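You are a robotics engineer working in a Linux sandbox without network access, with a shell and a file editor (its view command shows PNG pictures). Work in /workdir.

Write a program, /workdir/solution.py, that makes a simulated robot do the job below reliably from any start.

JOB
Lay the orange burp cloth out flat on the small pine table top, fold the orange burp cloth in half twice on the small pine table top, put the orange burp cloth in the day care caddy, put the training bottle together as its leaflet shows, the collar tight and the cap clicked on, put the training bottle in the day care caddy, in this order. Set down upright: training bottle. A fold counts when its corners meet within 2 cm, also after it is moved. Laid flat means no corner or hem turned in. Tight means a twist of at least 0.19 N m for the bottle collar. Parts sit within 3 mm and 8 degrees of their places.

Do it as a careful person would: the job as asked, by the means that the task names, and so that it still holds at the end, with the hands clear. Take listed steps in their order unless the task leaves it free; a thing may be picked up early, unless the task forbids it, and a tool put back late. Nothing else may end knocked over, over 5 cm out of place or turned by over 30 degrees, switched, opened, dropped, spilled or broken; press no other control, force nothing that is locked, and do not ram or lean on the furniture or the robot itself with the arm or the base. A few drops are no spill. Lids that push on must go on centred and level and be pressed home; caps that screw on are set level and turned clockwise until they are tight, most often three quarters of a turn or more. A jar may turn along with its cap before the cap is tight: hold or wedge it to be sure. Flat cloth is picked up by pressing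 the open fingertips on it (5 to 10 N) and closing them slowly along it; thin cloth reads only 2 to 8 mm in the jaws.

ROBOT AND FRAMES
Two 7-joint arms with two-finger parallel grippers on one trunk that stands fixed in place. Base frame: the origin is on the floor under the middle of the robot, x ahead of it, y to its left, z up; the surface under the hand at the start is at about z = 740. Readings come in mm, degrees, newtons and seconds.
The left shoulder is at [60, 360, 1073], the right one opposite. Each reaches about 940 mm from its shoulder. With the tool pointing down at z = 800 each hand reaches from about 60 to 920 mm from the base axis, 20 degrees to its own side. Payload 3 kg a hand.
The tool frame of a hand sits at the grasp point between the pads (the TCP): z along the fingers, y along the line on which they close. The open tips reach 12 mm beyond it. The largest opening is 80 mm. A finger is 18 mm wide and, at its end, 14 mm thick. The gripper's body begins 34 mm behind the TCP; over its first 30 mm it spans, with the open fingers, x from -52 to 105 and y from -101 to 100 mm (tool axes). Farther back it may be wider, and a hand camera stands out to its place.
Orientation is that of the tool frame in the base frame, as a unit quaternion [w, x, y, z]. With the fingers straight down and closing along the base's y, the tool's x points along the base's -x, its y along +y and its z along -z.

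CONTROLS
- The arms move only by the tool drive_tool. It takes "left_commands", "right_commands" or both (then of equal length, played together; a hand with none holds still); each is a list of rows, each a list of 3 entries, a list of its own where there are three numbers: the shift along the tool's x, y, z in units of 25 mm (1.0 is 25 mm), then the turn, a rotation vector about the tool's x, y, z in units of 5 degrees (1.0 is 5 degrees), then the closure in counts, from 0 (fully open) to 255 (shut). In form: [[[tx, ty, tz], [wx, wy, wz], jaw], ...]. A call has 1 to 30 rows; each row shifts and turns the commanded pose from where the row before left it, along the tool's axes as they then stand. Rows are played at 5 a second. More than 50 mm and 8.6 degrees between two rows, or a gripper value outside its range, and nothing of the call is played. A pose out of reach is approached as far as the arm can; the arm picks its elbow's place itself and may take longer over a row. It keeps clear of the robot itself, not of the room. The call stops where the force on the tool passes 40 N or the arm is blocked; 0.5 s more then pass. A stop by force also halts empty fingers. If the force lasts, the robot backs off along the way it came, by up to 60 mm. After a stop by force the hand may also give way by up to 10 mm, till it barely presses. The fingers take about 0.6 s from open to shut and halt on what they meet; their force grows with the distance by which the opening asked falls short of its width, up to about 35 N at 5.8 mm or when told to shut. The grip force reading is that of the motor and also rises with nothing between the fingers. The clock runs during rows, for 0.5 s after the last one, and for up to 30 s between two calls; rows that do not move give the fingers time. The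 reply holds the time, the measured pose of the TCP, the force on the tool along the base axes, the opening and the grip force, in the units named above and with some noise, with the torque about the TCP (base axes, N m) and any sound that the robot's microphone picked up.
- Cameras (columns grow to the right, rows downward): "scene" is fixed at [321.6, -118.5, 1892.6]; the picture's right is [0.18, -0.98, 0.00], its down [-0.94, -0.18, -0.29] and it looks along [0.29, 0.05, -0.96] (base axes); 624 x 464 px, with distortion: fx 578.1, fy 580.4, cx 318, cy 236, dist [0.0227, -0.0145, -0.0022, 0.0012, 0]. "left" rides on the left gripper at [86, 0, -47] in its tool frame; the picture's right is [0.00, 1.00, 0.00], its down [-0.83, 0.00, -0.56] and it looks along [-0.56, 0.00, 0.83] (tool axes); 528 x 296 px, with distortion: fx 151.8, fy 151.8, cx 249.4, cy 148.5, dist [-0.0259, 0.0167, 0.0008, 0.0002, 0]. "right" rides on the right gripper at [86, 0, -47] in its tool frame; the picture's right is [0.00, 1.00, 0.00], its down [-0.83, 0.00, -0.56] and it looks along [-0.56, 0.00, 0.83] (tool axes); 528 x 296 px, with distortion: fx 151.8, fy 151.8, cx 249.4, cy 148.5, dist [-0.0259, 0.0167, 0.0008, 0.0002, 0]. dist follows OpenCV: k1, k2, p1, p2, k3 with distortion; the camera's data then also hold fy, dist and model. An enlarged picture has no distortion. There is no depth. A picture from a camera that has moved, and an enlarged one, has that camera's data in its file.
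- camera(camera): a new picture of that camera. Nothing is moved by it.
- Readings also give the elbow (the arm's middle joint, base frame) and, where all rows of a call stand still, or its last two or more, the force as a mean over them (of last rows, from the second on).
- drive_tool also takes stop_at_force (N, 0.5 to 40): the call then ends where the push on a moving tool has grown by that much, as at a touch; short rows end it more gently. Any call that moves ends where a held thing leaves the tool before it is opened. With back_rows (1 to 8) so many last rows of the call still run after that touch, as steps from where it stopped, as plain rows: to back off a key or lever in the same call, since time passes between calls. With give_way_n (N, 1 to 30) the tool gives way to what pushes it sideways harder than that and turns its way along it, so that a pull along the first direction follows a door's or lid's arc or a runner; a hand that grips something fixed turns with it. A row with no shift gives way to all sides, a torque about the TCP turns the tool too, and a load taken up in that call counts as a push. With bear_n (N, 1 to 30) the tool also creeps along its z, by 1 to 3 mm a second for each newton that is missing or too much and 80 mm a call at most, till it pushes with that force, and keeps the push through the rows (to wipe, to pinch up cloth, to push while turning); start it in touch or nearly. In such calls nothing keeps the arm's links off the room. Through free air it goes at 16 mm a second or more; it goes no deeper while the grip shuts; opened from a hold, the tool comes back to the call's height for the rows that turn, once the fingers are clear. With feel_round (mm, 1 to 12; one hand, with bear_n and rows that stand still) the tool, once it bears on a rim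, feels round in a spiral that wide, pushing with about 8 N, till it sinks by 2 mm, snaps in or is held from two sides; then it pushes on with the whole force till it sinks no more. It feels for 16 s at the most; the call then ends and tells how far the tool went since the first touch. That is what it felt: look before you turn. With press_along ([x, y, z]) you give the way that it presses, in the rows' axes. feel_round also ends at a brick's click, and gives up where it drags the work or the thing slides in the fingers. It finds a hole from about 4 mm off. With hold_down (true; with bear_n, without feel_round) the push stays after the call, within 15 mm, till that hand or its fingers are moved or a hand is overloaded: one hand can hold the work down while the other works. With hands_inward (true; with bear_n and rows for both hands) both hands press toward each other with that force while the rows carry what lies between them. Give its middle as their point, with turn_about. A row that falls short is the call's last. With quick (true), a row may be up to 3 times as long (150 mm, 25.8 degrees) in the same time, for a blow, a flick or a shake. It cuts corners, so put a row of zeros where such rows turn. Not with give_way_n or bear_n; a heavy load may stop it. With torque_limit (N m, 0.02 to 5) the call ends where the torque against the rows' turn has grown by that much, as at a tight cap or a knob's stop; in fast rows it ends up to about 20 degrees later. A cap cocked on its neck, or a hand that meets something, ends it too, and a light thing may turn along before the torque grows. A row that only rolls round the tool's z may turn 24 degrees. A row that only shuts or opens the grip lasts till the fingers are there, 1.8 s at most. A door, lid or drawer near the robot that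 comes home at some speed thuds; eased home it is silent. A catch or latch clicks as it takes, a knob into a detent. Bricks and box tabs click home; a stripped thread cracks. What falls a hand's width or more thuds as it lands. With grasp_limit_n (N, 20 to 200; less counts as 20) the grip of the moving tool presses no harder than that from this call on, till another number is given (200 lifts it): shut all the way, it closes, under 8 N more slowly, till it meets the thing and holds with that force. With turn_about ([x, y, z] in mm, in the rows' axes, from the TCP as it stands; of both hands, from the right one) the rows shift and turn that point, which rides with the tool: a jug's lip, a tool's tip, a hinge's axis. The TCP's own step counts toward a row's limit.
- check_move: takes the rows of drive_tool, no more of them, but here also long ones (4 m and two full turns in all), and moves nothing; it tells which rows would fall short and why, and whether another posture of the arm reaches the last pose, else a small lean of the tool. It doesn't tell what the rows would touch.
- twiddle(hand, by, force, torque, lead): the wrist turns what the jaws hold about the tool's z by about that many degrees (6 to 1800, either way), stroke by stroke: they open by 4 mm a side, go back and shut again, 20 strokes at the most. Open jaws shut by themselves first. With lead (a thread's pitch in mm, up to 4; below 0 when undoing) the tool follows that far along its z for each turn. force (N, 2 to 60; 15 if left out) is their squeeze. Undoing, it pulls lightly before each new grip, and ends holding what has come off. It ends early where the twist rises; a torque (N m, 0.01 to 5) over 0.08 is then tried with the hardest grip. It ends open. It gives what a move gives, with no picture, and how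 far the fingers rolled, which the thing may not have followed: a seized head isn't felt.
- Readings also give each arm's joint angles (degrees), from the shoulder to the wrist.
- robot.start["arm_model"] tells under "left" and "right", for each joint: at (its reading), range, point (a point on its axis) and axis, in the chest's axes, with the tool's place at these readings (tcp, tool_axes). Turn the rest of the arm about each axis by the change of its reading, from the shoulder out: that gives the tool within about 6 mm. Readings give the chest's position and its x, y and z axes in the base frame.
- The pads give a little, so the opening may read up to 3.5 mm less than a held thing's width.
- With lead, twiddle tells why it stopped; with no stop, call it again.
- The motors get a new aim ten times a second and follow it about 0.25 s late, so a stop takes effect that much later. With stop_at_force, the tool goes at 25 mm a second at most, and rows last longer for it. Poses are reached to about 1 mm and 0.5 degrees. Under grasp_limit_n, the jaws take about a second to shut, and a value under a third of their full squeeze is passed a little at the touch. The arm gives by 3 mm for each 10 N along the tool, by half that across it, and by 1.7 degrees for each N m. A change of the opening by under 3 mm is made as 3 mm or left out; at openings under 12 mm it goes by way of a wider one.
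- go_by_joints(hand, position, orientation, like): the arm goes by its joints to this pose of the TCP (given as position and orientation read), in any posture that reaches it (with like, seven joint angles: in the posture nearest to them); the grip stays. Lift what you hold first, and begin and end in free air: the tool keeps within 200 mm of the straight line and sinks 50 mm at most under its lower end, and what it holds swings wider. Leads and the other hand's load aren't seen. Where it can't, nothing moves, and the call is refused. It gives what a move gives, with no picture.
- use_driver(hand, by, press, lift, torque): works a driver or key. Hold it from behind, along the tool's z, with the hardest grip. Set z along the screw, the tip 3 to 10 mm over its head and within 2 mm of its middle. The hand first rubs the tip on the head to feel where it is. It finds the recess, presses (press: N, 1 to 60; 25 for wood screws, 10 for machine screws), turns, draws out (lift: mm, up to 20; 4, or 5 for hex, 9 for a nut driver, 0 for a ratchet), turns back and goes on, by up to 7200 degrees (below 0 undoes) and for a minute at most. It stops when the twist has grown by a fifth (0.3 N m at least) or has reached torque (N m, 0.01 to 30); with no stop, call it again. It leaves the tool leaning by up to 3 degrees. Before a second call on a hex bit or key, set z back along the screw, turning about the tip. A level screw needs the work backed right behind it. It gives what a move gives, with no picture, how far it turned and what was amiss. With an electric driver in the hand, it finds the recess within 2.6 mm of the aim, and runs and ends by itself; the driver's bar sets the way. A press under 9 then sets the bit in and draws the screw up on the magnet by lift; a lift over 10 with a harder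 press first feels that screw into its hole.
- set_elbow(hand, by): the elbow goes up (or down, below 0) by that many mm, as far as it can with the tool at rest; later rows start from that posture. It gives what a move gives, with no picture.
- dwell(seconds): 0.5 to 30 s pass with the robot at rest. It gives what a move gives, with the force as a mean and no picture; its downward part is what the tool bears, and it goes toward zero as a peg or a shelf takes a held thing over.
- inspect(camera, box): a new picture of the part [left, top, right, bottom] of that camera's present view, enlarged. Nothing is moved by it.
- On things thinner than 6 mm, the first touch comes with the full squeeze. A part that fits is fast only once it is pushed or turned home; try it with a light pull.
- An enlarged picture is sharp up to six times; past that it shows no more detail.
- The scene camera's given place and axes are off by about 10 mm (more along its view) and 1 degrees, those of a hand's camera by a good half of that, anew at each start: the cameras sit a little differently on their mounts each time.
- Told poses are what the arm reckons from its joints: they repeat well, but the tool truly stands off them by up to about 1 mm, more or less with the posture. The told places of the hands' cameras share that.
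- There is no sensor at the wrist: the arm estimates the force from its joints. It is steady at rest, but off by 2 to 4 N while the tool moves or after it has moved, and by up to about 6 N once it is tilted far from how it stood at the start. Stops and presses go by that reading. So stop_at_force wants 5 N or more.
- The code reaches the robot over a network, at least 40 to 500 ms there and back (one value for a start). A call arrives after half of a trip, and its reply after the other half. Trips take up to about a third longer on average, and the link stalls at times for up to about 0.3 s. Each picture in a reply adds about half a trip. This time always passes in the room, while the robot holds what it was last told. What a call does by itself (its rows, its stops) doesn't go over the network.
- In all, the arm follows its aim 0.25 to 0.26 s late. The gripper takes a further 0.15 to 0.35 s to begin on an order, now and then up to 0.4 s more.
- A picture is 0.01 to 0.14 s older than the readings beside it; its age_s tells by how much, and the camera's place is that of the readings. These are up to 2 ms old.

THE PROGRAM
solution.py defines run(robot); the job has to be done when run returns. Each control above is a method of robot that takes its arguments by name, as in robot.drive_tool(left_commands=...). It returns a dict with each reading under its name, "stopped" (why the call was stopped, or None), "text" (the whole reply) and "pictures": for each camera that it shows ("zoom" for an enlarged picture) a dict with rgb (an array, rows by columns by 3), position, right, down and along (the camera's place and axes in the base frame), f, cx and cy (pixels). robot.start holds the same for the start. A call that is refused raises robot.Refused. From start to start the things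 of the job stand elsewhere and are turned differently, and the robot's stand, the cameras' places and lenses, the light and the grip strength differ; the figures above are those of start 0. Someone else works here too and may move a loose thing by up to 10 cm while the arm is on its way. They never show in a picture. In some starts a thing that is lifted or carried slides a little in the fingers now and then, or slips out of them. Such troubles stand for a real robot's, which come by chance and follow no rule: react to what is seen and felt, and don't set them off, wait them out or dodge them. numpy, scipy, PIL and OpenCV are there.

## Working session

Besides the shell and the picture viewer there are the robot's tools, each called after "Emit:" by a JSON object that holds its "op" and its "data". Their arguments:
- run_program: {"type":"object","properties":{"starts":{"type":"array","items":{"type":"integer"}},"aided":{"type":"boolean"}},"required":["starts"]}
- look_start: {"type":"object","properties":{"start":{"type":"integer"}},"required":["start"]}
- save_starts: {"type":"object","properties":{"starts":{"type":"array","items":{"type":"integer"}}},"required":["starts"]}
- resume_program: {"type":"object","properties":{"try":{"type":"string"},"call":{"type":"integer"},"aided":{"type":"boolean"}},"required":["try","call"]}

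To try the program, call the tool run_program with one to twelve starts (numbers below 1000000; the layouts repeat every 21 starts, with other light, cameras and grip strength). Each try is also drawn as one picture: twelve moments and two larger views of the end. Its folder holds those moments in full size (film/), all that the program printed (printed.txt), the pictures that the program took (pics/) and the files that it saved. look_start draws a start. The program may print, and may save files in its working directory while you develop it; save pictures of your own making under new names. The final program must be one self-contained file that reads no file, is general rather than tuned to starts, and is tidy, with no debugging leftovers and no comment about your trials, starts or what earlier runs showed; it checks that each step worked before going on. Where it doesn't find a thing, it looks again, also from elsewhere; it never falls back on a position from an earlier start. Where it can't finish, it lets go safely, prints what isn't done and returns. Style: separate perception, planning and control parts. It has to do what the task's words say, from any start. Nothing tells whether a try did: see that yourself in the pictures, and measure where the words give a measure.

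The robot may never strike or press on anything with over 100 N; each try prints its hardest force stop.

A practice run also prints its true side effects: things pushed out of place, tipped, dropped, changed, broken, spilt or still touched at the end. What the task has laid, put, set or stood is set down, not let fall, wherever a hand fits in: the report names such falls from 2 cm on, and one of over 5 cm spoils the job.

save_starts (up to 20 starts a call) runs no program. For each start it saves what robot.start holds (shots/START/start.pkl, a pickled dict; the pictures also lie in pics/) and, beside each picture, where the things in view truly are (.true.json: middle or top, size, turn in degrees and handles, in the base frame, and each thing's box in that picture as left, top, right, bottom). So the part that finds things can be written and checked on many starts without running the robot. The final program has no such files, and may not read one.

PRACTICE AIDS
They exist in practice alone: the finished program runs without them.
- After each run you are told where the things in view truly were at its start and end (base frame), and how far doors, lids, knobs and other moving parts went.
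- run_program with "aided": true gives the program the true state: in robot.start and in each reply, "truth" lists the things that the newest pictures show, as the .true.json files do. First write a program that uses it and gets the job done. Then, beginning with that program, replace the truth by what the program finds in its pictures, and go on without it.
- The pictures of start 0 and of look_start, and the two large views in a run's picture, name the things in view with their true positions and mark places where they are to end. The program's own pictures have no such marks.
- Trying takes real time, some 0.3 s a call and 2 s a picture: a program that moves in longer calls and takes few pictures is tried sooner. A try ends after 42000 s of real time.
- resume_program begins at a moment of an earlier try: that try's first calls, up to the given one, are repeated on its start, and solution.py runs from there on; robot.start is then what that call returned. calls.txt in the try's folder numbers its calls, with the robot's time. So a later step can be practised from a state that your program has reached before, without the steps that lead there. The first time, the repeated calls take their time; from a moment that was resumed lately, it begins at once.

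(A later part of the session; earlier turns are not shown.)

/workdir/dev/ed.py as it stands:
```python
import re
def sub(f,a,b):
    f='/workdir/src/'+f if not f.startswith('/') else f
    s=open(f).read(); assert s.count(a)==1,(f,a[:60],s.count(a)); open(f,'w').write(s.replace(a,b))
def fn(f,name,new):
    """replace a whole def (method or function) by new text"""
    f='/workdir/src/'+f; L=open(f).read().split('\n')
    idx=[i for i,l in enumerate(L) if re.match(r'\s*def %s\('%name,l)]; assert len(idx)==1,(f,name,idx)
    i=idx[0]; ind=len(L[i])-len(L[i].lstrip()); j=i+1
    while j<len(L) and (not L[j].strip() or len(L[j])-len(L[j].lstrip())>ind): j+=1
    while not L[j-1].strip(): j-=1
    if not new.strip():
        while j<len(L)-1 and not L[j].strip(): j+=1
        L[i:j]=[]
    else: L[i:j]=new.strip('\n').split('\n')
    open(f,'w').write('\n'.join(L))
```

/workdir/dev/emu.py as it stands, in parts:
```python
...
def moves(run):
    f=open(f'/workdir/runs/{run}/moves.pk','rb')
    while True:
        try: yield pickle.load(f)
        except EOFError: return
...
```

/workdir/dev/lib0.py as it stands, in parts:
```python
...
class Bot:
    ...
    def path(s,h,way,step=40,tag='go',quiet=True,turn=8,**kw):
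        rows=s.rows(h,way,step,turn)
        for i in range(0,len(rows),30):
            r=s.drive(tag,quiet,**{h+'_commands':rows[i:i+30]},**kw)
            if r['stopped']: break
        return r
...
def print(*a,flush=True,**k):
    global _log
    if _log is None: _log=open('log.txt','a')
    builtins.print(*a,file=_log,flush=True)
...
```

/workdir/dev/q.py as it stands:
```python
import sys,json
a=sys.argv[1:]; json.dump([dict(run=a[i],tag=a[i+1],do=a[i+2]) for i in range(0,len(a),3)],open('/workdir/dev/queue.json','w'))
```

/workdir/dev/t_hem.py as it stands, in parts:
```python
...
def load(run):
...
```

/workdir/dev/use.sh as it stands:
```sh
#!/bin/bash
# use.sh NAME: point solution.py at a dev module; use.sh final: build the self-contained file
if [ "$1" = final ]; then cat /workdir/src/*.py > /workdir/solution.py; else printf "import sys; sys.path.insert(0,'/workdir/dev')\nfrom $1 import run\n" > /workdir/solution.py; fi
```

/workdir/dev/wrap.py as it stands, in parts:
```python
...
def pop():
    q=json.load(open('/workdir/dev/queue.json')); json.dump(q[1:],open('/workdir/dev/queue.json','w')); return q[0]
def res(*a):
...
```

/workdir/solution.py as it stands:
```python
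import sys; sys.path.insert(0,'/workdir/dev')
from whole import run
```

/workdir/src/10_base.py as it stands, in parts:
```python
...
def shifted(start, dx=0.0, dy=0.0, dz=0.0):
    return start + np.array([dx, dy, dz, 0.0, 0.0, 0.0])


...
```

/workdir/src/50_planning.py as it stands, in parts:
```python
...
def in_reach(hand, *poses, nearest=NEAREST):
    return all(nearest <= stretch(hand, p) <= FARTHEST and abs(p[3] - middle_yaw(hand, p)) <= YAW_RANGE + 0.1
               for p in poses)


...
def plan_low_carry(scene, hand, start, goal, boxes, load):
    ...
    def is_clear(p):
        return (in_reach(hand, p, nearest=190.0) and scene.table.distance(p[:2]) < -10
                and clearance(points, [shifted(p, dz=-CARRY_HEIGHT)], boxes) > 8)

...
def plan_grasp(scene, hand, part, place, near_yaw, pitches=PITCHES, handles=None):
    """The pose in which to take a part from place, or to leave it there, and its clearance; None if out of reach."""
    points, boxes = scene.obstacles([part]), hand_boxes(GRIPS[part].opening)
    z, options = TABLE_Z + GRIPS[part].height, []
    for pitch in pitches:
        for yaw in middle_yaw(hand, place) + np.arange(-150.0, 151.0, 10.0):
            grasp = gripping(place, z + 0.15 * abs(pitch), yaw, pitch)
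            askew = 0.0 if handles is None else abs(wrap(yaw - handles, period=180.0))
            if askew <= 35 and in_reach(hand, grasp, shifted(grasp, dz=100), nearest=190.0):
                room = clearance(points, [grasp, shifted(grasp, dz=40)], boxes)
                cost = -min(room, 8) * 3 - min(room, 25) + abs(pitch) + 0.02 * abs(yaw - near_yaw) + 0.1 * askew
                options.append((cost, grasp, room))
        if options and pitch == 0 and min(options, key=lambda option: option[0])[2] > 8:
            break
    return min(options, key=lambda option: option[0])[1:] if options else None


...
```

```bash
cd /workdir && grep -E "^(46[5-9]|47[0-6]) " runs/117_start249/calls.log | cut -c1-520; echo; grep -n -E "slipped" runs/117_start232/steps.log | head; grep -B12 -A6 -m1 "left the tool" runs/117_start232/calls.log | cut -c1-420
```

```text
465 None inspect {'camera': 'left', 'box': [156, 73, 352, 183]} 
466 705.2 drive_tool  l[4] [641.5, 160.9, 793.0] F[-2.3, 3.3, -0.1] Tz-0.02 w40.5 g0.0 E[245, 150, 1241] ["left joints allow a turn about the tool's z of: [130.0, -220.0]"]
467 706.2 drive_tool  l[1] [642.3, 163.0, 793.3] F[-1.0, 1.3, -0.9] Tz-0.03 w40.5 g0.0 E[245, 150, 1241] ["left joints allow a turn about the tool's z of: [130.0, -220.0]"]
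468 707.6 drive_tool {'stop_at_force': 9.0} l[4] [642.3, 163.7, 775.4] F[-0.1, 0.2, 0.1] Tz0.1 w40.5 g0.1 E[252, 148, 1230] ["left joints allow a turn about the tool's z of: [130.0, -220.0]"]
469 710.6 drive_tool {'grasp_limit_n': 20} l[3] [642.2, 163.6, 775.5] F[-0.1, 0.2, 0.3] Tz0.1 w10.5 g16.5 E[252, 148, 1230] ["left joints allow a turn about the tool's z of: [130.0, -220.0]"]
470 711.9 drive_tool  l[3] [641.8, 162.0, 789.9] F[0.0, 0.9, -0.5] Tz-0.11 w10.5 g16.0 E[246, 149, 1239] ["left joints allow a turn about the tool's z of: [130.0, -220.0]"]
471 713.4 drive_tool  l[5] [555.3, 125.4, 790.2] F[-1.1, 1.0, 0.0] Tz0.1 w0.0 g14.0 E[192, 142, 1275] ["left joints allow a turn about the tool's z of: [130.0, -220.0]", 'stopped in row 4 (left hand): the held thing left the tool; the commanded pose is now the measured one']
472 715.1 drive_tool  l[1] [555.3, 125.4, 790.2] F[-0.5, 1.1, -0.3] Tz0.05 w80.0 g0.2 E[192, 142, 1275] ["left joints allow a turn about the tool's z of: [130.0, -220.0]"]
473 716.2 drive_tool  l[2] [555.4, 125.3, 800.1] F[-1.0, 2.6, -1.1] Tz0.0 w80.0 g0.0 E[189, 145, 1281] ["left joints allow a turn about the tool's z of: [130.0, -220.0]"]
474 717.2 drive_tool  l[2] [554.7, 125.3, 850.2] F[0.0, 1.2, -1.7] Tz-0.02 w80.0 g0.1 E[167, 162, 1309] ["left joints allow a turn about the tool's z of: [140.0, -220.0]"]
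475 718.5 drive_tool  l[3] [555.7, 125.4, 950.1] F[-0.4, 1.7, 0.5] Tz-0.03 w80.0 g0.0 E[136, 212, 1353] ["left joints allow a turn about the tool's z of: [140.0, -220.0]"]
476 720.1 drive_tool  l[4] [420.7, 150.4, 950.4] F[-2.7, 0.3, 0.0] Tz-0.07 w80.0 g0.0 E[23, 218, 1365] ["left joints allow a turn about the tool's z of: [160.0, -220.0]"]

81:317 ! set_down bottle [504.3   0.4] -14.00 98.27 something slipped out of a hand
310 473.8 drive_tool  l[1] [885.8, 255.0, 934.0] F[-0.7, 0.7, 1.0] Tz0.16 w67.7 g0.1 E[368, 330, 1178] ["left joints allow a turn about the tool's z of: [220.0, -130.0]"]
311 None inspect {'camera': 'left', 'box': [112, 13, 374, 160]} 
# find_upright ((bottle 740.00)) [865.6 234.7] [906.6 275.7] -> ([884.1 257.2] 0.80) (err [0.1 1.2] tz 740.00 tilt 0)
# hover_over left bottle (0 7 -7 14 -14 20 -20 27 34) -> [884.1 257.2 834.1 -12.3 -13.7   3. ]
312 475.4 drive_tool  l[4] [884.2, 257.3, 854.0] F[-0.4, 1.4, 0.5] Tz0.03 w67.7 g0.1 E[377, 329, 1144] ["left joints allow a turn about the tool's z of: [220.0, -130.0]"]
313 476.7 drive_tool {'stop_at_force': 9.0} l[4] [884.2, 257.0, 833.9] F[-1.1, 1.4, 0.7] Tz-0.04 w67.7 g0.1 E[379, 329, 1131] ["left joints allow a turn about the tool's z of: [220.0, -130.0]"]
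314 479.1 drive_tool {'grasp_limit_n': 20} l[3] [884.1, 256.9, 833.9] F[-1.2, 1.6, 1.0] Tz-0.03 w41.1 g18.3 E[379, 329, 1131] ["left joints allow a turn about the tool's z of: [220.0, -130.0]"]
315 480.3 drive_tool  l[3] [883.7, 257.4, 848.0] F[0.1, 1.7, -2.1] Tz-0.31 w41.1 g18.4 E[377, 330, 1142] ["left joints allow a turn about the tool's z of: [220.0, -130.0]"]
# take left bottle -> [884.1 257.2 834.1 -12.3 -13.7   3. ]
# plan_bench -> [504.3   0.4]
# plan_low_carry left [883.7 257.4 848.  -12.  -13.5   3. ] [504.3   0.4 848.1 -14.  -13.6   3.4] [[[  -9.   -34.5  -12. ]  [   9.    34.5   12. ]] [[ -11.   -54.5  -34. ]  [  11.    54.5  -12. ]] [[ -32.  -101.  -100. ]  [  32.   101.   -34. ]] [[ -52.   -45.  -100. ]  [ 110.    45.   -34. ]] [[ -60.   -60.  -300. ]  [  60.    60.  -100. ]] [[ -32.   -32.    -6. ]  [  32.    32.    92. ]]] bottle -> ()
316 481.3 drive_tool  l[2] [883.6, 257.7, 868.4] F[0.1, 0.5, -1.2] Tz0.05 w41.1 g17.9 E[374, 330, 1153] ["left joints allow a turn about the tool's z of: [220.0, -130.0]"]
317 483.7 drive_tool  l[23] [770.3, 180.5, 867.6] F[0.5, 1.6, -0.1] Tz0.01 w17.0 g0.2 E[322, 306, 1260] ["left joints allow a turn about the tool's z of: [240.0, -140.0]", 'stopped in row 7 (left hand): the held thing left the tool; the commanded pose is now the measured one']
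# ! set_down bottle [504.3   0.4] -14.00 98.27 something slipped out of a hand
318 485.1 drive_tool  l[1] [770.3, 180.7, 867.6] F[-0.5, 0.4, -0.7] Tz0.04 w80.0 g0.0 E[322, 306, 1260] ["left joints allow a turn about the tool's z of: [240.0, -140.0]"]
319 486.1 drive_tool  l[2] [770.3, 180.6, 877.4] F[0.4, 0.6, -1.9] Tz-0.12 w80.0 g0.1 E[318, 307, 1265] ["left joints allow a turn about the tool's z of: [240.0, -140.0]"]
320 487.0 drive_tool  l[2] [769.6, 180.6, 928.0] F[-0.9, 1.5, -2.2] Tz0.0 w80.0 g0.2 E[301, 310, 1285] ["left joints allow a turn about the tool's z of: [240.0, -140.0]"]
321 487.8 drive_tool  l[1] [769.9, 180.0, 949.5] F[1.8, 1.0, -1.9] Tz0.0 w80.0 g0.1 E[295, 312, 1294] ["left joints allow a turn about the tool's z of: [240.0, -140.0]"]
322 491.2 drive_tool  l[14] [569.4, 151.7, 950.4] F[-0.5, 1.9, -0.4] Tz-0.12 w80.0 g0.1 E[205, 303, 1359] ["left joints allow a turn about the tool's z of: [160.0, -170.0]"]
```

```bash
cd /workdir && grep -l "left the tool" runs/*/calls.log | wc -l; for f in $(grep -l "left the tool" runs/1[01]*/calls.log); do echo $f; grep "left the tool" $f | cut -c1-400; done; cat runs/117_start249/printed.txt | tail; ls runs/117_start249/film
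```

```text
8
runs/113_start219/calls.log
40 57.0 drive_tool  l[9] [718.3, 330.5, 868.2] F[0.8, 0.0, 0.3] Tz0.19 w21.6 g0.1 E[302, 358, 1290] ["left joints allow a turn about the tool's z of: [150.0, -240.0]", 'stopped in row 6 (left hand): the held thing left the tool; the commanded pose is now the measured one']
runs/115_start222/calls.log
375 566.8 drive_tool  l[2] [704.8, 210.6, 889.0] F[0.6, 0.0, -2.5] Tz0.06 w33.1 g0.0 E[271, 230, 1284] ["left joints allow a turn about the tool's z of: [160.0, -230.0]", 'stopped in row 2 (left hand): the held thing left the tool; the commanded pose is now the measured one']
423 629.9 drive_tool  l[4] [705.0, 61.5, 882.5] F[1.4, -0.1, -1.3] Tz0.07 w54.2 g0.0 E[274, 183, 1245] ["left joints allow a turn about the tool's z of: [170.0, -200.0]", 'heard: thud', 'stopped in row 4 (left hand): the held thing left the tool; the commanded pose is now the measured one']
runs/115_start224/calls.log
553 878.4 drive_tool  r[4] [459.5, -6.9, 944.1] F[1.0, -0.2, -0.1] Tz-0.26 w27.8 g0.0 E[155, -281, 1376] J[36, 8, 5, 130, -1, 43, -14] ["right joints allow a turn about the tool's z of: [130.0, -200.0]", 'stopped in row 4 (right hand): the held thing left the tool; the commanded pose is now the measured one']
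runs/116_start218/calls.log
419 669.7 drive_tool  l[4] [699.9, 135.5, 776.0] F[-0.3, -0.1, -1.2] Tz-0.07 w30.8 g0.5 E[311, 215, 1223] ["left joints allow a turn about the tool's z of: [200.0, -180.0]", 'stopped in row 4 (left hand): the held thing left the tool; the commanded pose is now the measured one']
runs/117_start232/calls.log
317 483.7 drive_tool  l[23] [770.3, 180.5, 867.6] F[0.5, 1.6, -0.1] Tz0.01 w17.0 g0.2 E[322, 306, 1260] ["left joints allow a turn about the tool's z of: [240.0, -140.0]", 'stopped in row 7 (left hand): the held thing left the tool; the commanded pose is now the measured one']
runs/117_start249/calls.log
71 100.8 drive_tool  l[2] [415.9, 169.5, 781.0] F[-1.2, 0.9, -0.3] Tz0.06 w15.8 g0.0 E[230, 321, 1349] ["left joints allow a turn about the tool's z of: [200.0, -220.0]", 'stopped in row 2 (left hand): the held thing left the tool; the commanded pose is now the measured one']
471 713.4 drive_tool  l[5] [555.3, 125.4, 790.2] F[-1.1, 1.0, 0.0] Tz0.1 w0.0 g14.0 E[192, 142, 1275] ["left joints allow a turn about the tool's z of: [130.0, -220.0]", 'stopped in row 4 (left hand): the held thing left the tool; the commanded pose is now the measured one']
Stopped: the nipple could not be pinned down.
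Not done: put the bottle together; put the bottle in the caddy.
00_0s.png
01_40s.png
02_75s.png
03_109s.png
04_156s.png
05_224s.png
06_279s.png
07_388s.png
08_536s.png
09_661s.png
10_772s.png
11_874s.png
```

```bash
cd /workdir && tail -22 runs/117_start236/calls.log | cut -c1-600; python - <<'E'
import pickle
d=pickle.load(open('shots/0/start.pkl','rb')) if __import__('os').path.exists('shots/0/start.pkl') else None
import glob
if d is None: d=pickle.load(open(glob.glob('shots/*/start.pkl')[0],'rb'))
print(d['arm_model']['left'])
f=open('runs/117_start236/moves.pk','rb'); mv=[]
try:
    while 1: mv.append(pickle.load(f))
except EOFError: pass
for m in mv[-14:]: print(m[0],m[3].get('left_position'),m[3].get('left_joint angles'))
E
```

```text
# KEEP ring 350
351 547.0 drive_tool  l[9] [348.3, 322.3, 907.3] F[-0.4, -0.3, 0.3] Tz-0.07 w41.8 g0.1 E[-6, 456, 1378] ["left joints allow a turn about the tool's z of: [160.0, -180.0]"]
352 548.1 drive_tool  l[2] [350.2, 321.6, 866.8] F[0.4, -0.6, 0.4] Tz-0.06 w41.8 g0.1 E[52, 439, 1390] ["left joints allow a turn about the tool's z of: [130.0, -180.0]"]
353 None inspect {'camera': 'left', 'box': [152, 73, 343, 180]} 
# find_upright ((air vent 740.00)) [329.6 301.8] [370.6 342.8] -> ([348.6 320.6] 0.84) (err [ 0.6 -0.4] tz 740.00 tilt 0)
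# hover_over left air vent (0) -> [348.6 320.6 767.  -92.5  -0.   -0. ]
354 550.0 drive_tool  l[4] [349.7, 321.2, 810.3] F[-1.8, -0.8, 0.0] Tz-0.01 w41.8 g0.1 E[142, 367, 1388] ['left hand out of reach, approached as far as the arm can: row 3 (row 3: joint 4 at its end (1 is at the shoulder); short by 10.0 m', "left joints allow a turn about the tool's z of: [30.0, -190.0]"]
355 550.9 drive_tool  l[2] [348.6, 320.3, 808.5] F[-0.6, 0.2, 0.0] Tz-0.06 w41.8 g0.0 E[144, 363, 1389] ['left hand out of reach, approached as far as the arm can: row 1 (row 1: joint 4 at its end (1 is at the shoulder); short by 14.0 m', "left joints allow a turn about the tool's z of: [10.0, -190.0]"]
356 552.2 drive_tool  l[2] [348.9, 321.3, 806.8] F[-1.0, -0.3, -0.3] Tz-0.11 w41.8 g0.3 E[146, 369, 1387] ['left hand out of reach, approached as far as the arm can: row 1 (row 1: joint 4 at its end (1 is at the shoulder); short by 14.0 m', "left joints allow a turn about the tool's z of: [0.0, -190.0]"]
# ! take left air vent (0) a hand did not get where it was sent (out of reach)
# ! fit air vent a hand did not get where it was sent (out of reach)
# ! assemble a hand did not get where it was sent (out of reach)
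# > let_go
357 553.4 drive_tool  l[2] [348.2, 320.7, 816.6] F[0.1, -1.6, -1.9] Tz-0.01 w41.8 g0.1 E[133, 398, 1389] ["left joints allow a turn about the tool's z of: [10.0, -190.0]"]
358 556.0 drive_tool  l[6] [349.9, 321.4, 978.7] F[0.0, -1.0, 0.9] Tz-0.11 w41.8 g0.1 E[-43, 560, 1308] ["left joints allow a turn about the tool's z of: [170.0, -250.0]"]
359 557.2 drive_tool  l[2] [399.9, 380.9, 978.8] F[-2.2, -1.7, -0.2] Tz0.01 w41.8 g0.0 E[-21, 551, 1325] ["left joints allow a turn about the tool's z of: [170.0, -260.0]"]
360 558.5 drive_tool  l[3] [399.7, 379.3, 1091.2] F[-0.1, -0.9, -1.1] Tz-0.24 w41.8 g0.0 E[-47, 559, 1309] ["left joints allow a turn about the tool's z of: [170.0, -270.0]"]
361 559.6 drive_tool  r[2] [569.1, -320.1, 1099.7] F[-0.6, 0.1, -0.9] Tz-0.18 w80.0 g0.1 E[100, -358, 1396] J[7, -8, -3, 123, 0, 64, -86] ["right joints allow a turn about the tool's z of: [200.0, -120.0]"]
362 560.5 drive_tool  r[1] [569.9, -320.1, 1100.0] F[-1.1, -0.8, -0.9] Tz-0.1 w80.0 g0.0 E[101, -359, 1396] J[7, -7, -3, 123, 0, 64, -86] ["right joints allow a turn about the tool's z of: [200.0, -120.0]"]
363 561.4 drive_tool  r[1] [569.4, -320.5, 1090.1] F[-0.5, 0.1, 2.4] Tz0.13 w80.0 g0.2 E[103, -359, 1397] J[7, -7, -3, 124, 0, 63, -86] ["right joints allow a turn about the tool's z of: [200.0, -120.0]"]
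364 562.3 drive_tool  r[1] [570.4, -319.8, 1089.8] F[-0.8, 0.4, -0.3] Tz0.03 w80.0 g0.0 E[103, -358, 1397] J[7, -7, -2, 124, 0, 63, -85] ["right joints allow a turn about the tool's z of: [200.0, -120.0]"]
# let_go -> None
{'at': [9.03, -13.29, 6.5, 132.41, 1.7, 60.82, 14.55], 'range': [[-164.0, 164.0], [-99.0, 99.0], [-164.0, 164.0], [6.0, 174.0], [-164.0, 164.0], [-33.0, 179.0], [-209.0, 119.0]], 'point': [[60.0, 360.0, 0.0], [60.0, 360.0, 0.0], [-11.7, 371.4, 307.5], [65.6, 349.7, 326.4], [428.4, 253.1, 211.0], [428.4, 253.1, 211.0], [513.6, 231.1, 104.0]], 'axis': [[0.0, 0.0, -1.0], [0.157, 0.9876, 0.0], [0.2269, -0.0361, -0.9732], [0.2648, 0.964, 0.026], [-0.845, 0.2189, 0.4878], [0.2508, 0.968, 0.0], [0.0004, -0.0001, 1.0]], 'slides': [False, False, False, False, False, False, False], 'tcp': [513.5, 231.1, 4.0], 'tool_axes': [[-1.0, -0.0003, 0.0004], [-0.0003, 1.0, 0.0001], [-0.0004, 0.0001, -1.0]]}
349 [455.1, 2.1, 908.0] [42.5, 11.4, -0.4, 130.6, -0.1, 38.0, -45.3]
351 [348.3, 322.3, 907.3] [32.8, -31.7, -34.1, 173.8, -28.9, 36.8, -66.0]
352 [350.2, 321.6, 866.8] [39.6, -20.9, -42.7, 173.7, -33.9, 26.1, -62.7]
354 [349.7, 321.2, 810.3] [86.9, -2.0, -85.0, 173.6, -19.0, 6.9, -71.7]
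355 [348.6, 320.3, 808.5] [98.7, -1.4, -95.6, 173.9, -15.4, 6.2, -74.1]
356 [348.9, 321.3, 806.8] [112.4, -2.1, -111.0, 173.5, -20.3, 6.2, -70.8]
357 [348.2, 320.7, 816.6] [74.7, -6.2, -78.1, 172.7, -36.4, 10.6, -59.8]
358 [349.9, 321.4, 978.7] [47.9, -53.1, -45.4, 167.7, -39.9, 62.3, -54.5]
359 [399.9, 380.9, 978.8] [48.1, -46.5, -54.5, 159.7, -42.7, 60.2, -61.2]
360 [399.7, 379.3, 1091.2] [47.6, -54.0, -41.9, 149.7, -33.8, 77.8, -62.1]
361 [399.7, 379.1, 1090.7] [47.7, -53.8, -42.0, 149.7, -33.7, 77.8, -62.1]
362 [399.6, 379.1, 1090.7] [47.7, -53.9, -42.0, 149.7, -33.7, 77.8, -62.1]
363 [399.6, 379.1, 1090.7] [47.7, -53.9, -42.0, 149.7, -33.7, 77.8, -62.1]
364 [399.7, 379.1, 1090.7] [47.7, -53.9, -42.0, 149.7, -33.7, 77.8, -62.1]
```

```bash
cd /workdir && cat dev/t_arm.py | head -40; python - <<'E'
import json,glob
f=sorted(glob.glob('shots/*/pics/*scene.true.json'))[0]
d=json.load(open(f))
for t in (d if isinstance(d,list) else d['things']):
    if any(k in t['name'] for k in('nipple','vent','cap','bottle','band','ring')): print(t)
E
```

```text
from t_plan import *; import emu
from emu import fk,goto
def run_way(q,a,ways,log):
    for b in ways:
        for p in between(a,b,12,5):
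            q=goto(q,p[:3]-[0,0,1073],tool_axes(p)); log.append((fk(q)[3][3],q.copy()))
        a=b
    return q
def solve(p,twist):
    best=None
    q=np.array([0,0,0,120,0,60,0.]); p0,R0,_,_=fk(q); a=pose(p0+[0,0,1073],p0[2]+1073,0)
    q=run_way(q,a,[pose(p,p[2],0),p],[])
    return straighten(q,twist,0)
def straighten(q,tw,tol=12):
    return np.array(twisted_posture(emu.M,q,tw)) if abs(q[2]-tw)>tol else q
for s in range(21):
    sc,C=scene_of(s); wall=sc.table.centre[1]-462; out=[]
    held=np.array([sc.front+7.5,max(sc.caddy.high[1]+135,-110)+20,745])
    top=scooping(held+[150,0,250],0); way=plan_laying_in(sc.caddy,158)
    for t1,t2,tol in((-15,None,12),(-5,-5,12),(-5,-5,5),(-5,0,5),(-5,5,5)):
        q=solve(top,t1); L=[]; q=run_way(q,top,way[:1],L)
        if t2 is not None: q=straighten(q,t2,tol)
        q=run_way(q,way[0],way[1:]+[shifted(way[-1],dz=150)],L)
        E=np.array([l[0] for l in L]); out.append('%4d j1 %3d'%(E[:,1].min()-wall,L[-14][1][0]))
    print(s,sc.table.centre.astype(int),*out,sep=' | ')
{'name': 'training bottle', 'centre': [588.0, 118.0, 789.0], 'size': [64.0, 64.0, 98.0], 'yaw': 34.0, 'tilt': 0, 'foot_top_z': [740.0, 838.0], 'box': [221, 227, 258, 266]}
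{'name': 'name band', 'centre': [740.0, 122.0, 749.0], 'size': [65.0, 65.0, 18.0], 'yaw': 53.0, 'tilt': 0, 'foot_top_z': [740.0, 758.0], 'box': [239, 165, 272, 198]}
{'name': 'handle ring', 'centre': [458.0, 172.0, 757.0], 'size': [115.0, 60.0, 34.0], 'yaw': 69.0, 'tilt': 0, 'foot_top_z': [740.0, 774.0], 'box': [175, 291, 224, 323]}
{'name': 'air vent', 'centre': [418.0, 339.0, 751.0], 'size': [41.0, 41.0, 22.0], 'yaw': -42.0, 'tilt': 0, 'foot_top_z': [740.0, 762.0], 'box': [103, 303, 123, 322]}
{'name': 'bottle nipple', 'centre': [567.0, 296.0, 758.0], 'size': [41.0, 41.0, 37.0], 'yaw': 58.0, 'tilt': 0, 'foot_top_z': [740.0, 777.0], 'box': [145, 240, 166, 256]}
{'name': 'bottle collar', 'centre': [659.0, 233.0, 752.0], 'size': [54.0, 54.0, 24.0], 'yaw': 110.0, 'tilt': 0, 'foot_top_z': [740.0, 764.0], 'box': [181, 194, 209, 221]}
{'name': 'travel cap', 'centre': [829.0, 279.0, 761.0], 'size': [53.0, 53.0, 43.0], 'yaw': -152.0, 'tilt': 0, 'foot_top_z': [740.0, 783.0], 'box': [181, 116, 206, 144]}
```

```bash
cd /workdir && cat dev/t_plan.py | head -60
```

```text
"""offline planning test on the layouts (and shuffled ones)"""
from devlib import *; import layouts
K=build(); globals().update({k:v for k,v in K.__dict__.items() if not k.startswith('__')})
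NM=dict(zip(PARTS,['training bottle','name band','handle ring','air vent','bottle nipple','bottle collar','travel cap']))
LEAF={0:(920.8,-24.1,-2.1),2:(991.3,-43.7,8.6),8:(999.5,-159.9,-4.1),13:(940.9,46.7,-3.8)}
def scene_of(s,rng=None):
    T=layouts.load(s); c=np.array(T['small pine table top']['top'][:2]); L=T.get('bottle leaflet')
    lf=Box(np.array(L['centre'][:2]),LEAFLET_SIZE,L['yaw']+90) if L else Box(np.array(LEAF[s][:2]),LEAFLET_SIZE,LEAF[s][2]) if s in LEAF else Box(c+[200,20],LEAFLET_SIZE,0)
    sc=Scene(Box(c,TABLE_SIZE),Box(np.array(T['day care caddy']['centre'][:2]),CADDY_SIZE,T['day care caddy']['yaw']+90),lf,{p:np.array(T[NM[p]]['centre'][:2]) for p in PARTS},handles=T['handle ring']['yaw'])
    C=np.array(T['orange burp cloth']['own_corners'])[:,:2]
    if rng is not None:
        T2=layouts.load(rng.integers(21)); c2=np.array(T2['small pine table top']['top'][:2])
        for _ in range(100):
            sc.places={p:np.array(T2[NM[p]]['centre'][:2])-c2+c+rng.normal(0,8,2) for p in PARTS}
            if min(lf.distance(v)-p.span for p,v in sc.places.items())>10: break
            T2=layouts.load(rng.integers(21)); c2=np.array(T2['small pine table top']['top'][:2])
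        sc.handles=rng.uniform(0,180)
    return sc,C
def grasp(sc,part,place,pitches=PITCHES):
    p=plan_grasp(sc,LEFT,part,place,-90,pitches,sc.handles if sc.ring_z(part) else None)
    if p is None or p[1]<1: raise Trouble(f'{part.name} unreachable {p and p[1]} at {place}')
    return p
def shift(sc,part,choose,out):
    g=grasp(sc,part,sc.places[part]); pitch=g[0][4:]@heading(g[0][3]); to=choose()
    p=plan_grasp(sc,LEFT,part,to,g[0][3],[pitch])
    if p is None: raise Trouble(f'{part.name} no set-down pitch {pitch} at {to}')
    out.append('%s p%d r%d/%d'%(part.name.split()[-1],pitch,min(g[1],99),min(p[1],99)))
    if part is RING: sc.handles+=p[0][3]-g[0][3]
    sc.places[part]=to
class Sim(BottleWork):
    def __init__(s,sc,out): s.scene=sc; s.out=out; s.station=types.SimpleNamespace(rest=lambda *a:0)
    def shift(s,part,choose): shift(s.scene,part,choose,s.out)
def trial(sc,C,out):
    Sim(sc,out).clear_cloth_zone()
    flat=plan_flat_cloth(sc)
    cl=Cloth(C,0,Box(C.mean(0),CLOTH_SIZE),find_corners(C))
    w=plan_spreading(sc,cl,flat); out.append('first %s'%[(int(np.linalg.norm(cl.corners-w[h][0][:2],axis=1).argmin()),int(np.linalg.norm(w[h][1][:2]-w[h][0][:2]))) for h in w])
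    for f in (1,.5):
      c2=Cloth(C,0,flat,flat.corners+(cl.corners-flat.corners)*f)
      out.append('in '+'/'.join('-' if (w:=plan_corner_pull(sc,h,c2,flat,i)) is None else '%d,%d,%d'%(np.linalg.norm(w[0][:2]-c2.corners[i])+.5,w[0][3],np.hypot(*w[0][4:])+.5) for h,i in((RIGHT,0),(LEFT,2))+((RIGHT,1),(LEFT,3))*(f<1)))
    w=plan_first_fold(sc,Cloth(flat.corners,0,flat,flat.corners)); out.append('lean%d/%d'%(abs(w[LEFT][0][5]),abs(w[RIGHT][0][5])))
    shift(sc,BOTTLE,lambda:plan_bench(sc),out); out.append('bench%s'%sc.places[BOTTLE].round())
    for part in PARTS[1:]:
        p=plan_grasp(sc,LEFT,part,sc.places[part],0.0,[0],sc.handles if sc.ring_z(part) else None)
        if p is None or p[1]<5: shift(sc,part,lambda:plan_parking(sc,part,False),out)
        g=grasp(sc,part,sc.places[part],[0])
        if g[1]<6: out.append('%s tight %.0f'%(part.name,g[1]))
        del sc.places[part]; sc.fitted+=(part,)
    sc.places[WHOLE]=sc.places.pop(BOTTLE)
    fc=Box(sc.caddy.centre+[40,16],np.array([186,136.]))
    r=plan_standing_in(sc.caddy,Cloth(fc.corners,0,fc,fc.corners))
    p=plan_grasp(sc,RIGHT,WHOLE,sc.places[WHOLE],90,[r[4]],sc.handles); out.append('pack p%d %s'%(r[4],p and int(min(99,p[1]))))
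if __name__=='__main__':
    N=int(sys.argv[1]) if len(sys.argv)>1 else 0; bad=0
    for i in range(N or 21):
        sc,C=scene_of(i%21,np.random.default_rng(i) if N else None); out=[]
        try: trial(sc,C,out); ok=1
        except Trouble as e: out.append('!!! '+str(e)); bad+=1; ok=0
        if not(N and ok): print(i,sc.table.centre.astype(int),*out,flush=True)
    print('bad',bad)
```

```bash
cd /workdir && cp -r src data/src_ctx13 && (cd dev && time python t_plan.py 63 | cut -c1-300 | tail -12) && python - <<'E'
import sys; sys.path.insert(0,'/workdir/dev')
from ed import *
sub('50_planning.py',"in_reach(hand, grasp, shifted(grasp, dz=100), nearest=190.0)","in_reach(hand, grasp, shifted(grasp, dz=100))")
sub('50_planning.py',"return (in_reach(hand, p, nearest=190.0) and scene","return (in_reach(hand, p) and scene")
E
(cd dev && python t_plan.py 63 | cut -c1-300 | tail -12; python t_plan.py | cut -c1-260)
```

```text
2 [810 -32] bottle p0 r69/57 collar p0 r35/24 first [(2, 59)] in 28,90,16/28,-90,0 in 28,90,16/28,-90,0/28,90,16/28,-90,0 lean0/16 bottle p0 r57/99 bench[555.   0.] !!! nipple unreachable None at [971.6 257.8]
3 [ 710 -133] bottle p0 r61/55 collar p0 r35/27 first [(2, 105)] in 28,90,16/28,-90,0 in 28,90,16/28,-90,0/28,90,16/28,-90,0 lean0/16 bottle p0 r55/99 bench[455.  -0.] !!! nipple unreachable None at [902.6 150.8]
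23 [810 -32] bottle p0 r80/64 ring p0 r45/26 first [(2, 59)] in 28,90,16/28,-90,0 in 28,90,16/28,-90,0/28,90,16/28,-90,0 lean0/16 bottle p0 r64/99 bench[555.   0.] band p-7 r22/27 !!! cap unreachable None at [941.1 324.3]
25 [760 -32] bottle p0 r61/71 first [(2, 94)] in 28,90,16/28,-90,0 in 28,90,16/28,-90,0/28,90,16/28,-90,0 lean0/16 bottle p0 r69/99 bench[505.   0.] nipple p-7 r23/85 !!! cap unreachable None at [948.  242.8]
43 [760 -82] bottle p0 r83/82 first [(2, 131)] in 28,90,16/28,-90,8 in 28,90,16/28,-90,0/28,90,16/28,-90,0 lean0/16 bottle p0 r82/99 bench[505.   0.] nipple p-7 r27/73 !!! cap unreachable None at [947.1 184.6]
44 [810 -32] nipple p0 r35/28 band p0 r26/21 first [(2, 59)] in 28,90,16/28,-90,0 in 28,90,16/28,-90,0/28,90,16/28,-90,0 lean0/16 !!! bottle unreachable None at [946.8 328.6]
46 [760 -32] bottle p0 r93/76 first [(2, 94)] in 28,90,16/28,-90,0 in 28,90,16/28,-90,0/28,90,16/28,-90,0 lean0/16 bottle p0 r76/99 bench[505.   0.] nipple p-7 r27/79 !!! cap unreachable None at [941.6 242.9]
bad 7
2 [810 -32] bottle p0 r69/57 collar p0 r35/24 first [(2, 59)] in 28,90,16/28,-90,0 in 28,90,16/28,-90,0/28,90,16/28,-90,0 lean0/16 bottle p0 r57/99 bench[555.   0.] !!! nipple unreachable None at [971.6 257.8]
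3 [ 710 -133] bottle p0 r61/55 collar p0 r35/27 first [(2, 105)] in 28,90,16/28,-90,0 in 28,90,16/28,-90,0/28,90,16/28,-90,0 lean0/16 bottle p0 r55/99 bench[455.  -0.] !!! nipple unreachable None at [902.6 150.8]
23 [810 -32] bottle p0 r80/64 ring p0 r45/26 first [(2, 59)] in 28,90,16/28,-90,0 in 28,90,16/28,-90,0/28,90,16/28,-90,0 lean0/16 bottle p0 r64/99 bench[555.   0.] band p-7 r22/27 !!! cap unreachable None at [941.1 324.3]
25 [760 -32] bottle p0 r61/71 first [(2, 94)] in 28,90,16/28,-90,0 in 28,90,16/28,-90,0/28,90,16/28,-90,0 lean0/16 bottle p0 r69/99 bench[505.   0.] nipple p-7 r23/85 !!! cap unreachable None at [948.  242.8]
43 [760 -82] bottle p0 r83/82 first [(2, 131)] in 28,90,16/28,-90,8 in 28,90,16/28,-90,0/28,90,16/28,-90,0 lean0/16 bottle p0 r82/99 bench[505.   0.] nipple p-7 r27/73 !!! cap unreachable None at [947.1 184.6]
44 [810 -32] nipple p0 r35/28 band p0 r26/21 first [(2, 59)] in 28,90,16/28,-90,0 in 28,90,16/28,-90,0/28,90,16/28,-90,0 lean0/16 !!! bottle unreachable None at [946.8 328.6]
46 [760 -32] bottle p0 r93/76 first [(2, 94)] in 28,90,16/28,-90,0 in 28,90,16/28,-90,0/28,90,16/28,-90,0 lean0/16 bottle p0 r76/99 bench[505.   0.] nipple p-7 r27/79 !!! cap unreachable None at [941.6 242.9]
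bad 7
0 [710 -82] bottle p0 r95/66 ring p0 r42/29 first [(2, 101)] in 28,90,16/28,-90,0 in 28,90,16/28,-90,0/28,90,16/28,-90,0 lean0/16 bottle p0 r66/99 bench[455.   0.] pack p0 99
1 [760 -82] bottle p0 r82/55 first [(2, 131)] in 28,90,16/28,-90,8 in 28,90,16/28,-90,0/28,90,16/28,-90,0 lean0/16 bottle p0 r55/99 bench[505.   0.] pack p0 99
2 [810 -32] bottle p0 r59/70 collar p0 r26/27 band p0 r25/25 first [(2, 59)] in 28,90,16/28,-90,0 in 28,90,16/28,-90,0/28,90,16/28,-90,0 lean0/16 bottle p0 r70/99 bench[555.   0.] pack p0 99
3 [ 710 -133] nipple p0 r40/29 ring p0 r56/61 band p0 r31/21 first [(2, 105)] in 28,90,16/28,-90,0 in 28,90,16/28,-90,0/28,90,16/28,-90,0 lean0/16 bottle p0 r30/99 bench[455.  -0.] pack p0 99
4 [760 -32] nipple p0 r52/47 collar p0 r29/32 first [(2, 94)] in 28,90,16/28,-90,0 in 28,90,16/28,-90,0/28,90,16/28,-90,0 lean0/16 bottle p0 r51/99 bench[505.   0.] pack p0 99
5 [610 -82] ring p0 r25/25 band p0 r26/23 first [(2, 151)] in 28,90,16/28,-90,8 in 28,90,16/28,-90,8/28,90,16/28,-90,0 lean0/16 bottle p0 r91/99 bench[455.   0.] vent p6 r29/28 pack p7 99
6 [710 -83] ring p0 r30/25 first [(2, 134)] in 28,90,16/28,0,0 in 28,90,16/28,0,0/28,90,16/28,-90,0 lean0/16 bottle p0 r88/99 bench[455.  -0.] pack p0 99
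7 [710 -82] bottle p0 r68/78 nipple p0 r35/35 first [(2, 118)] in 28,90,16/28,-90,0 in 28,90,16/28,-90,0/28,90,16/28,-90,0 lean0/16 bottle p0 r78/99 bench[455.   0.] pack p0 99
8 [ 810 -132] band p0 r29/23 first [(0, 157)] in 28,90,16/- in 28,90,16/28,-90,8/28,90,16/28,-90,0 lean0/16 bottle p0 r90/92 bench[555.   0.] cap p-6 r68/88 pack p0 99
9 [760 -33] bottle p0 r79/51 vent p0 r27/27 first [(2, 129)] in 28,90,16/28,-90,0 in 28,90,16/28,-90,0/28,90,16/28,-90,0 lean0/16 bottle p0 r51/99 bench[505.  -0.] cap p6 r26/26 pack p0 99
10 [610 -83] bottle p0 r63/68 nipple p0 r24/34 first [(2, 171)] in 28,90,16/28,0,0 in 28,90,16/28,0,0/28,0,16/28,-90,0 lean0/16 bottle p0 r67/99 bench[455.  -0.] ring p6 r33/37 cap p-20 r13/24 pack p7 99
11 [610 -82] band p0 r26/27 first [(2, 160)] in 28,90,16/28,-45,0 in 28,90,16/28,-45,0/28,45,16/28,-90,0 lean0/16 bottle p-14 r45/99 bench[455.   0.] ring p13 r28/55 pack p7 99
12 [ 710 -133] bottle p0 r50/82 cap p0 r24/28 ring p0 r24/53 first [(2, 88)] in 28,90,16/28,-90,0 in 28,90,16/28,-90,0/28,90,16/28,-90,0 lean8/16 bottle p0 r82/98 bench[455.  -0.] band p-7 r9/27 collar p-20 r38/27 pack p0 99
13 [710 -33] bottle p0 r70/45 nipple p0 r35/30 band p0 r25/23 first [(2, 120)] in 28,90,16/28,-90,0 in 28,90,16/28,-90,0/28,90,16/28,-90,0 lean0/16 bottle p0 r45/99 bench[455.  -0.] pack p0 99
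14 [710 -83] nipple p0 r37/29 band p0 r26/30 first [(0, 160)] in 28,90,16/28,-90,0 in 28,90,16/28,-90,0/28,90,16/28,-90,0 lean0/16 bottle p-7 r60/99 bench[455.  -0.] pack p0 99
15 [760 -82] bottle p0 r81/61 nipple p0 r52/48 vent p0 r27/27 first [(2, 126)] in 28,90,16/28,-90,0 in 28,90,16/28,-90,0/28,90,16/28,-90,0 lean0/16 bottle p0 r61/99 bench[505.   0.] pack p0 99
16 [710 -82] bottle p0 r88/81 nipple p0 r36/35 first [(2, 133)] in 28,90,16/28,-90,0 in 28,90,16/28,-90,0/28,90,16/28,-90,0 lean0/16 bottle p0 r81/99 bench[455.   0.] pack p0 99
17 [710 -33] bottle p0 r69/56 collar p0 r34/27 first [(2, 119)] in 28,90,16/28,-90,0 in 28,90,16/28,-90,0/28,90,16/28,-90,0 lean0/16 bottle p0 r56/99 bench[455.  -0.] nipple p-20 r41/59 pack p0 99
18 [610 -82] bottle p0 r75/97 collar p0 r27/20 vent p0 r60/35 first [(2, 150)] in 28,90,16/28,-90,0 in 28,90,16/28,-90,0/28,45,16/28,-90,0 lean0/16 bottle p0 r93/99 bench[455.   0.] ring p26 r35/31 pack p7 99
19 [710 -82] bottle p0 r63/65 ring p0 r54/47 band p0 r27/28 first [(2, 64)] in 28,90,16/28,-90,0 in 28,90,16/28,-90,0/28,90,16/28,-90,0 lean0/16 bottle p0 r65/99 bench[455.   0.] pack p0 99
20 [ 660 -132] bottle p0 r60/59 first [(2, 144)] in 28,90,16/28,-90,0 in 28,90,16/28,-90,0/28,45,16/28,-90,0 lean0/16 bottle p0 r59/93 bench[455.   0.] pack p0 99
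bad 0
real	0m13.397s
user	0m13.410s
sys	0m0.078s
```

```bash
cd /workdir && dev/use.sh e4 && python dev/q.py 117_start249 vent "
P=np.array([592,162.])
V=[st.look_down(LEFT,P+d,250.,-90.,20.,P,70.,(740,800)) for d in (np.array([0,0]),np.array([-150,0]),np.array([60,150]))]
res(R.truth['bottle nipple'])
pickle.dump(V,open('views.pk','wb'))
"; grep -n "" runs/117_start249/calls.txt | sed -n '468,484p' | cut -c1-150
```

```text
468:468 707.6 s drive_tool
469:469 710.6 s drive_tool
470:470 711.9 s drive_tool
471:471 713.4 s drive_tool
472:472 715.1 s drive_tool
473:473 716.2 s drive_tool
474:474 717.2 s drive_tool
475:475 718.5 s drive_tool
476:476 720.1 s drive_tool
477:477 721.5 s drive_tool
478:478 721.7 s inspect
479:479 723.5 s drive_tool
480:480 724.4 s drive_tool
481:481 724.6 s inspect
482:482 727.1 s drive_tool
483:483 728.0 s drive_tool
484:484 728.2 s inspect
```

Emit:
{"op": "resume_program", "data": {"try": "117_start249", "call": 475, "aided": true}}

```text
start 249: the program ran to its end; ended at 729 s after 10 calls; force stops 0; side effects: none; picture: runs/118_start249/film.png
truly, at the start (base frame, mm): orange burp cloth middle [413.0, -73.0, 751.0], its own corners [[318.0, -172.0, 741.0], [556.0, -235.0, 745.0], [509.0, 31.0, 741.0], [269.0, 91.0, 742.0]], 60% lying open; small pine table top top [610.0, -83.0, 740.0], turned 90.0 degrees; day caddy top [470.0, -395.0, 744.0], turned -90.0 degrees; training bottle middle [541.0, 211.0, 789.0], turned -7.0 degrees; name band middle [765.0, 264.0, 749.0], turned -86.0 degrees; handle ring middle [308.0, 289.0, 757.0], turned 73.0 degrees; air vent middle [415.0, 146.0, 751.0], turned 150.0 degrees; bottle nipple middle [642.0, 163.0, 758.0], turned -101.0 degrees; bottle collar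 middle [315.0, 158.0, 752.0], turned -32.0 degrees; travel cap middle [793.0, 166.0, 761.0], turned 102.0 degrees; bottle leaflet middle [794.0, -157.0, 873.0], turned -96.0 degrees; day care caddy middle [470.0, -395.0, 770.0], turned -90.0 degrees; chocolate chip blondie middle [510.0, 483.0, 754.0], turned -93.0 degrees; lemon bar middle [400.0, 483.0, 754.0], turned -89.0 degrees; small baking sheet middle [455.0, 520.0, 746.0], turned -90.0 degrees
truly, at the end (base frame, mm): orange burp cloth middle [472.0, -399.0, 746.0], its own corners [[381.0, -335.0, 745.0], [382.0, -333.0, 745.0], [386.0, -339.0, 748.0], [385.0, -332.0, 747.0]], 26% lying open; small pine table top top [610.0, -83.0, 740.0], turned 90.0 degrees; day caddy top [470.0, -395.0, 744.0], turned -90.0 degrees; training bottle middle [457.0, 1.0, 789.0], turned -12.0 degrees; name band middle [457.0, 1.0, 754.0], turned -90.0 degrees; handle ring middle [457.0, 1.0, 835.0], turned 89.0 degrees; air vent middle [457.0, 1.0, 839.0], turned 149.0 degrees; bottle nipple middle [577.0, 150.0, 752.0], turned -77.0 degrees; bottle collar middle [427.0, 339.0, 752.0], turned 13.0 degrees; travel cap middle [793.0, 166.0, 761.0], turned 102.0 degrees; chocolate chip blondie middle [510.0, 483.0, 754.0], turned -93.0 degrees; day care caddy middle [470.0, -395.0, 770.0], turned -90.0 degrees; raspberry bar middle [510.0, 558.0, 754.0], turned -91.0 degrees; small baking sheet middle [455.0, 520.0, 746.0], turned -90.0 degrees; bottle leaflet middle [794.0, -157.0, 873.0], turned -96.0 degrees; lemon bar middle [400.0, 483.0, 754.0], turned -89.0 degrees
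truly, parts that move: brown pizza box inner wall turns from 90 (shut) to 0 (open) degrees: -0 at the start, -0 to -0 on the way, -0 at the end
```

```bash
cd /workdir && tail -1 dev/results.txt; ls runs/118_start249/pics; python - <<'E'
from PIL import Image
import glob,numpy as np
fs=sorted(f for f in glob.glob('runs/118_start249/pics/*.png') if 'zoom' in f)[-3:]
Image.fromarray(np.vstack([np.array(Image.open(f).convert('RGB')) for f in fs])).save('view/a.jpg',quality=92)
E
```

```text
118 {'name': 'bottle nipple', 'centre': [577.0, 150.0, 752.0], 'size': [41.0, 41.0, 37.0], 'yaw': -77.0, 'tilt': 116, 'foot_top_z': [722.0, 781.0]}
531_zoom.json
531_zoom.png
534_zoom.json
534_zoom.png
537_zoom.json
537_zoom.png
```

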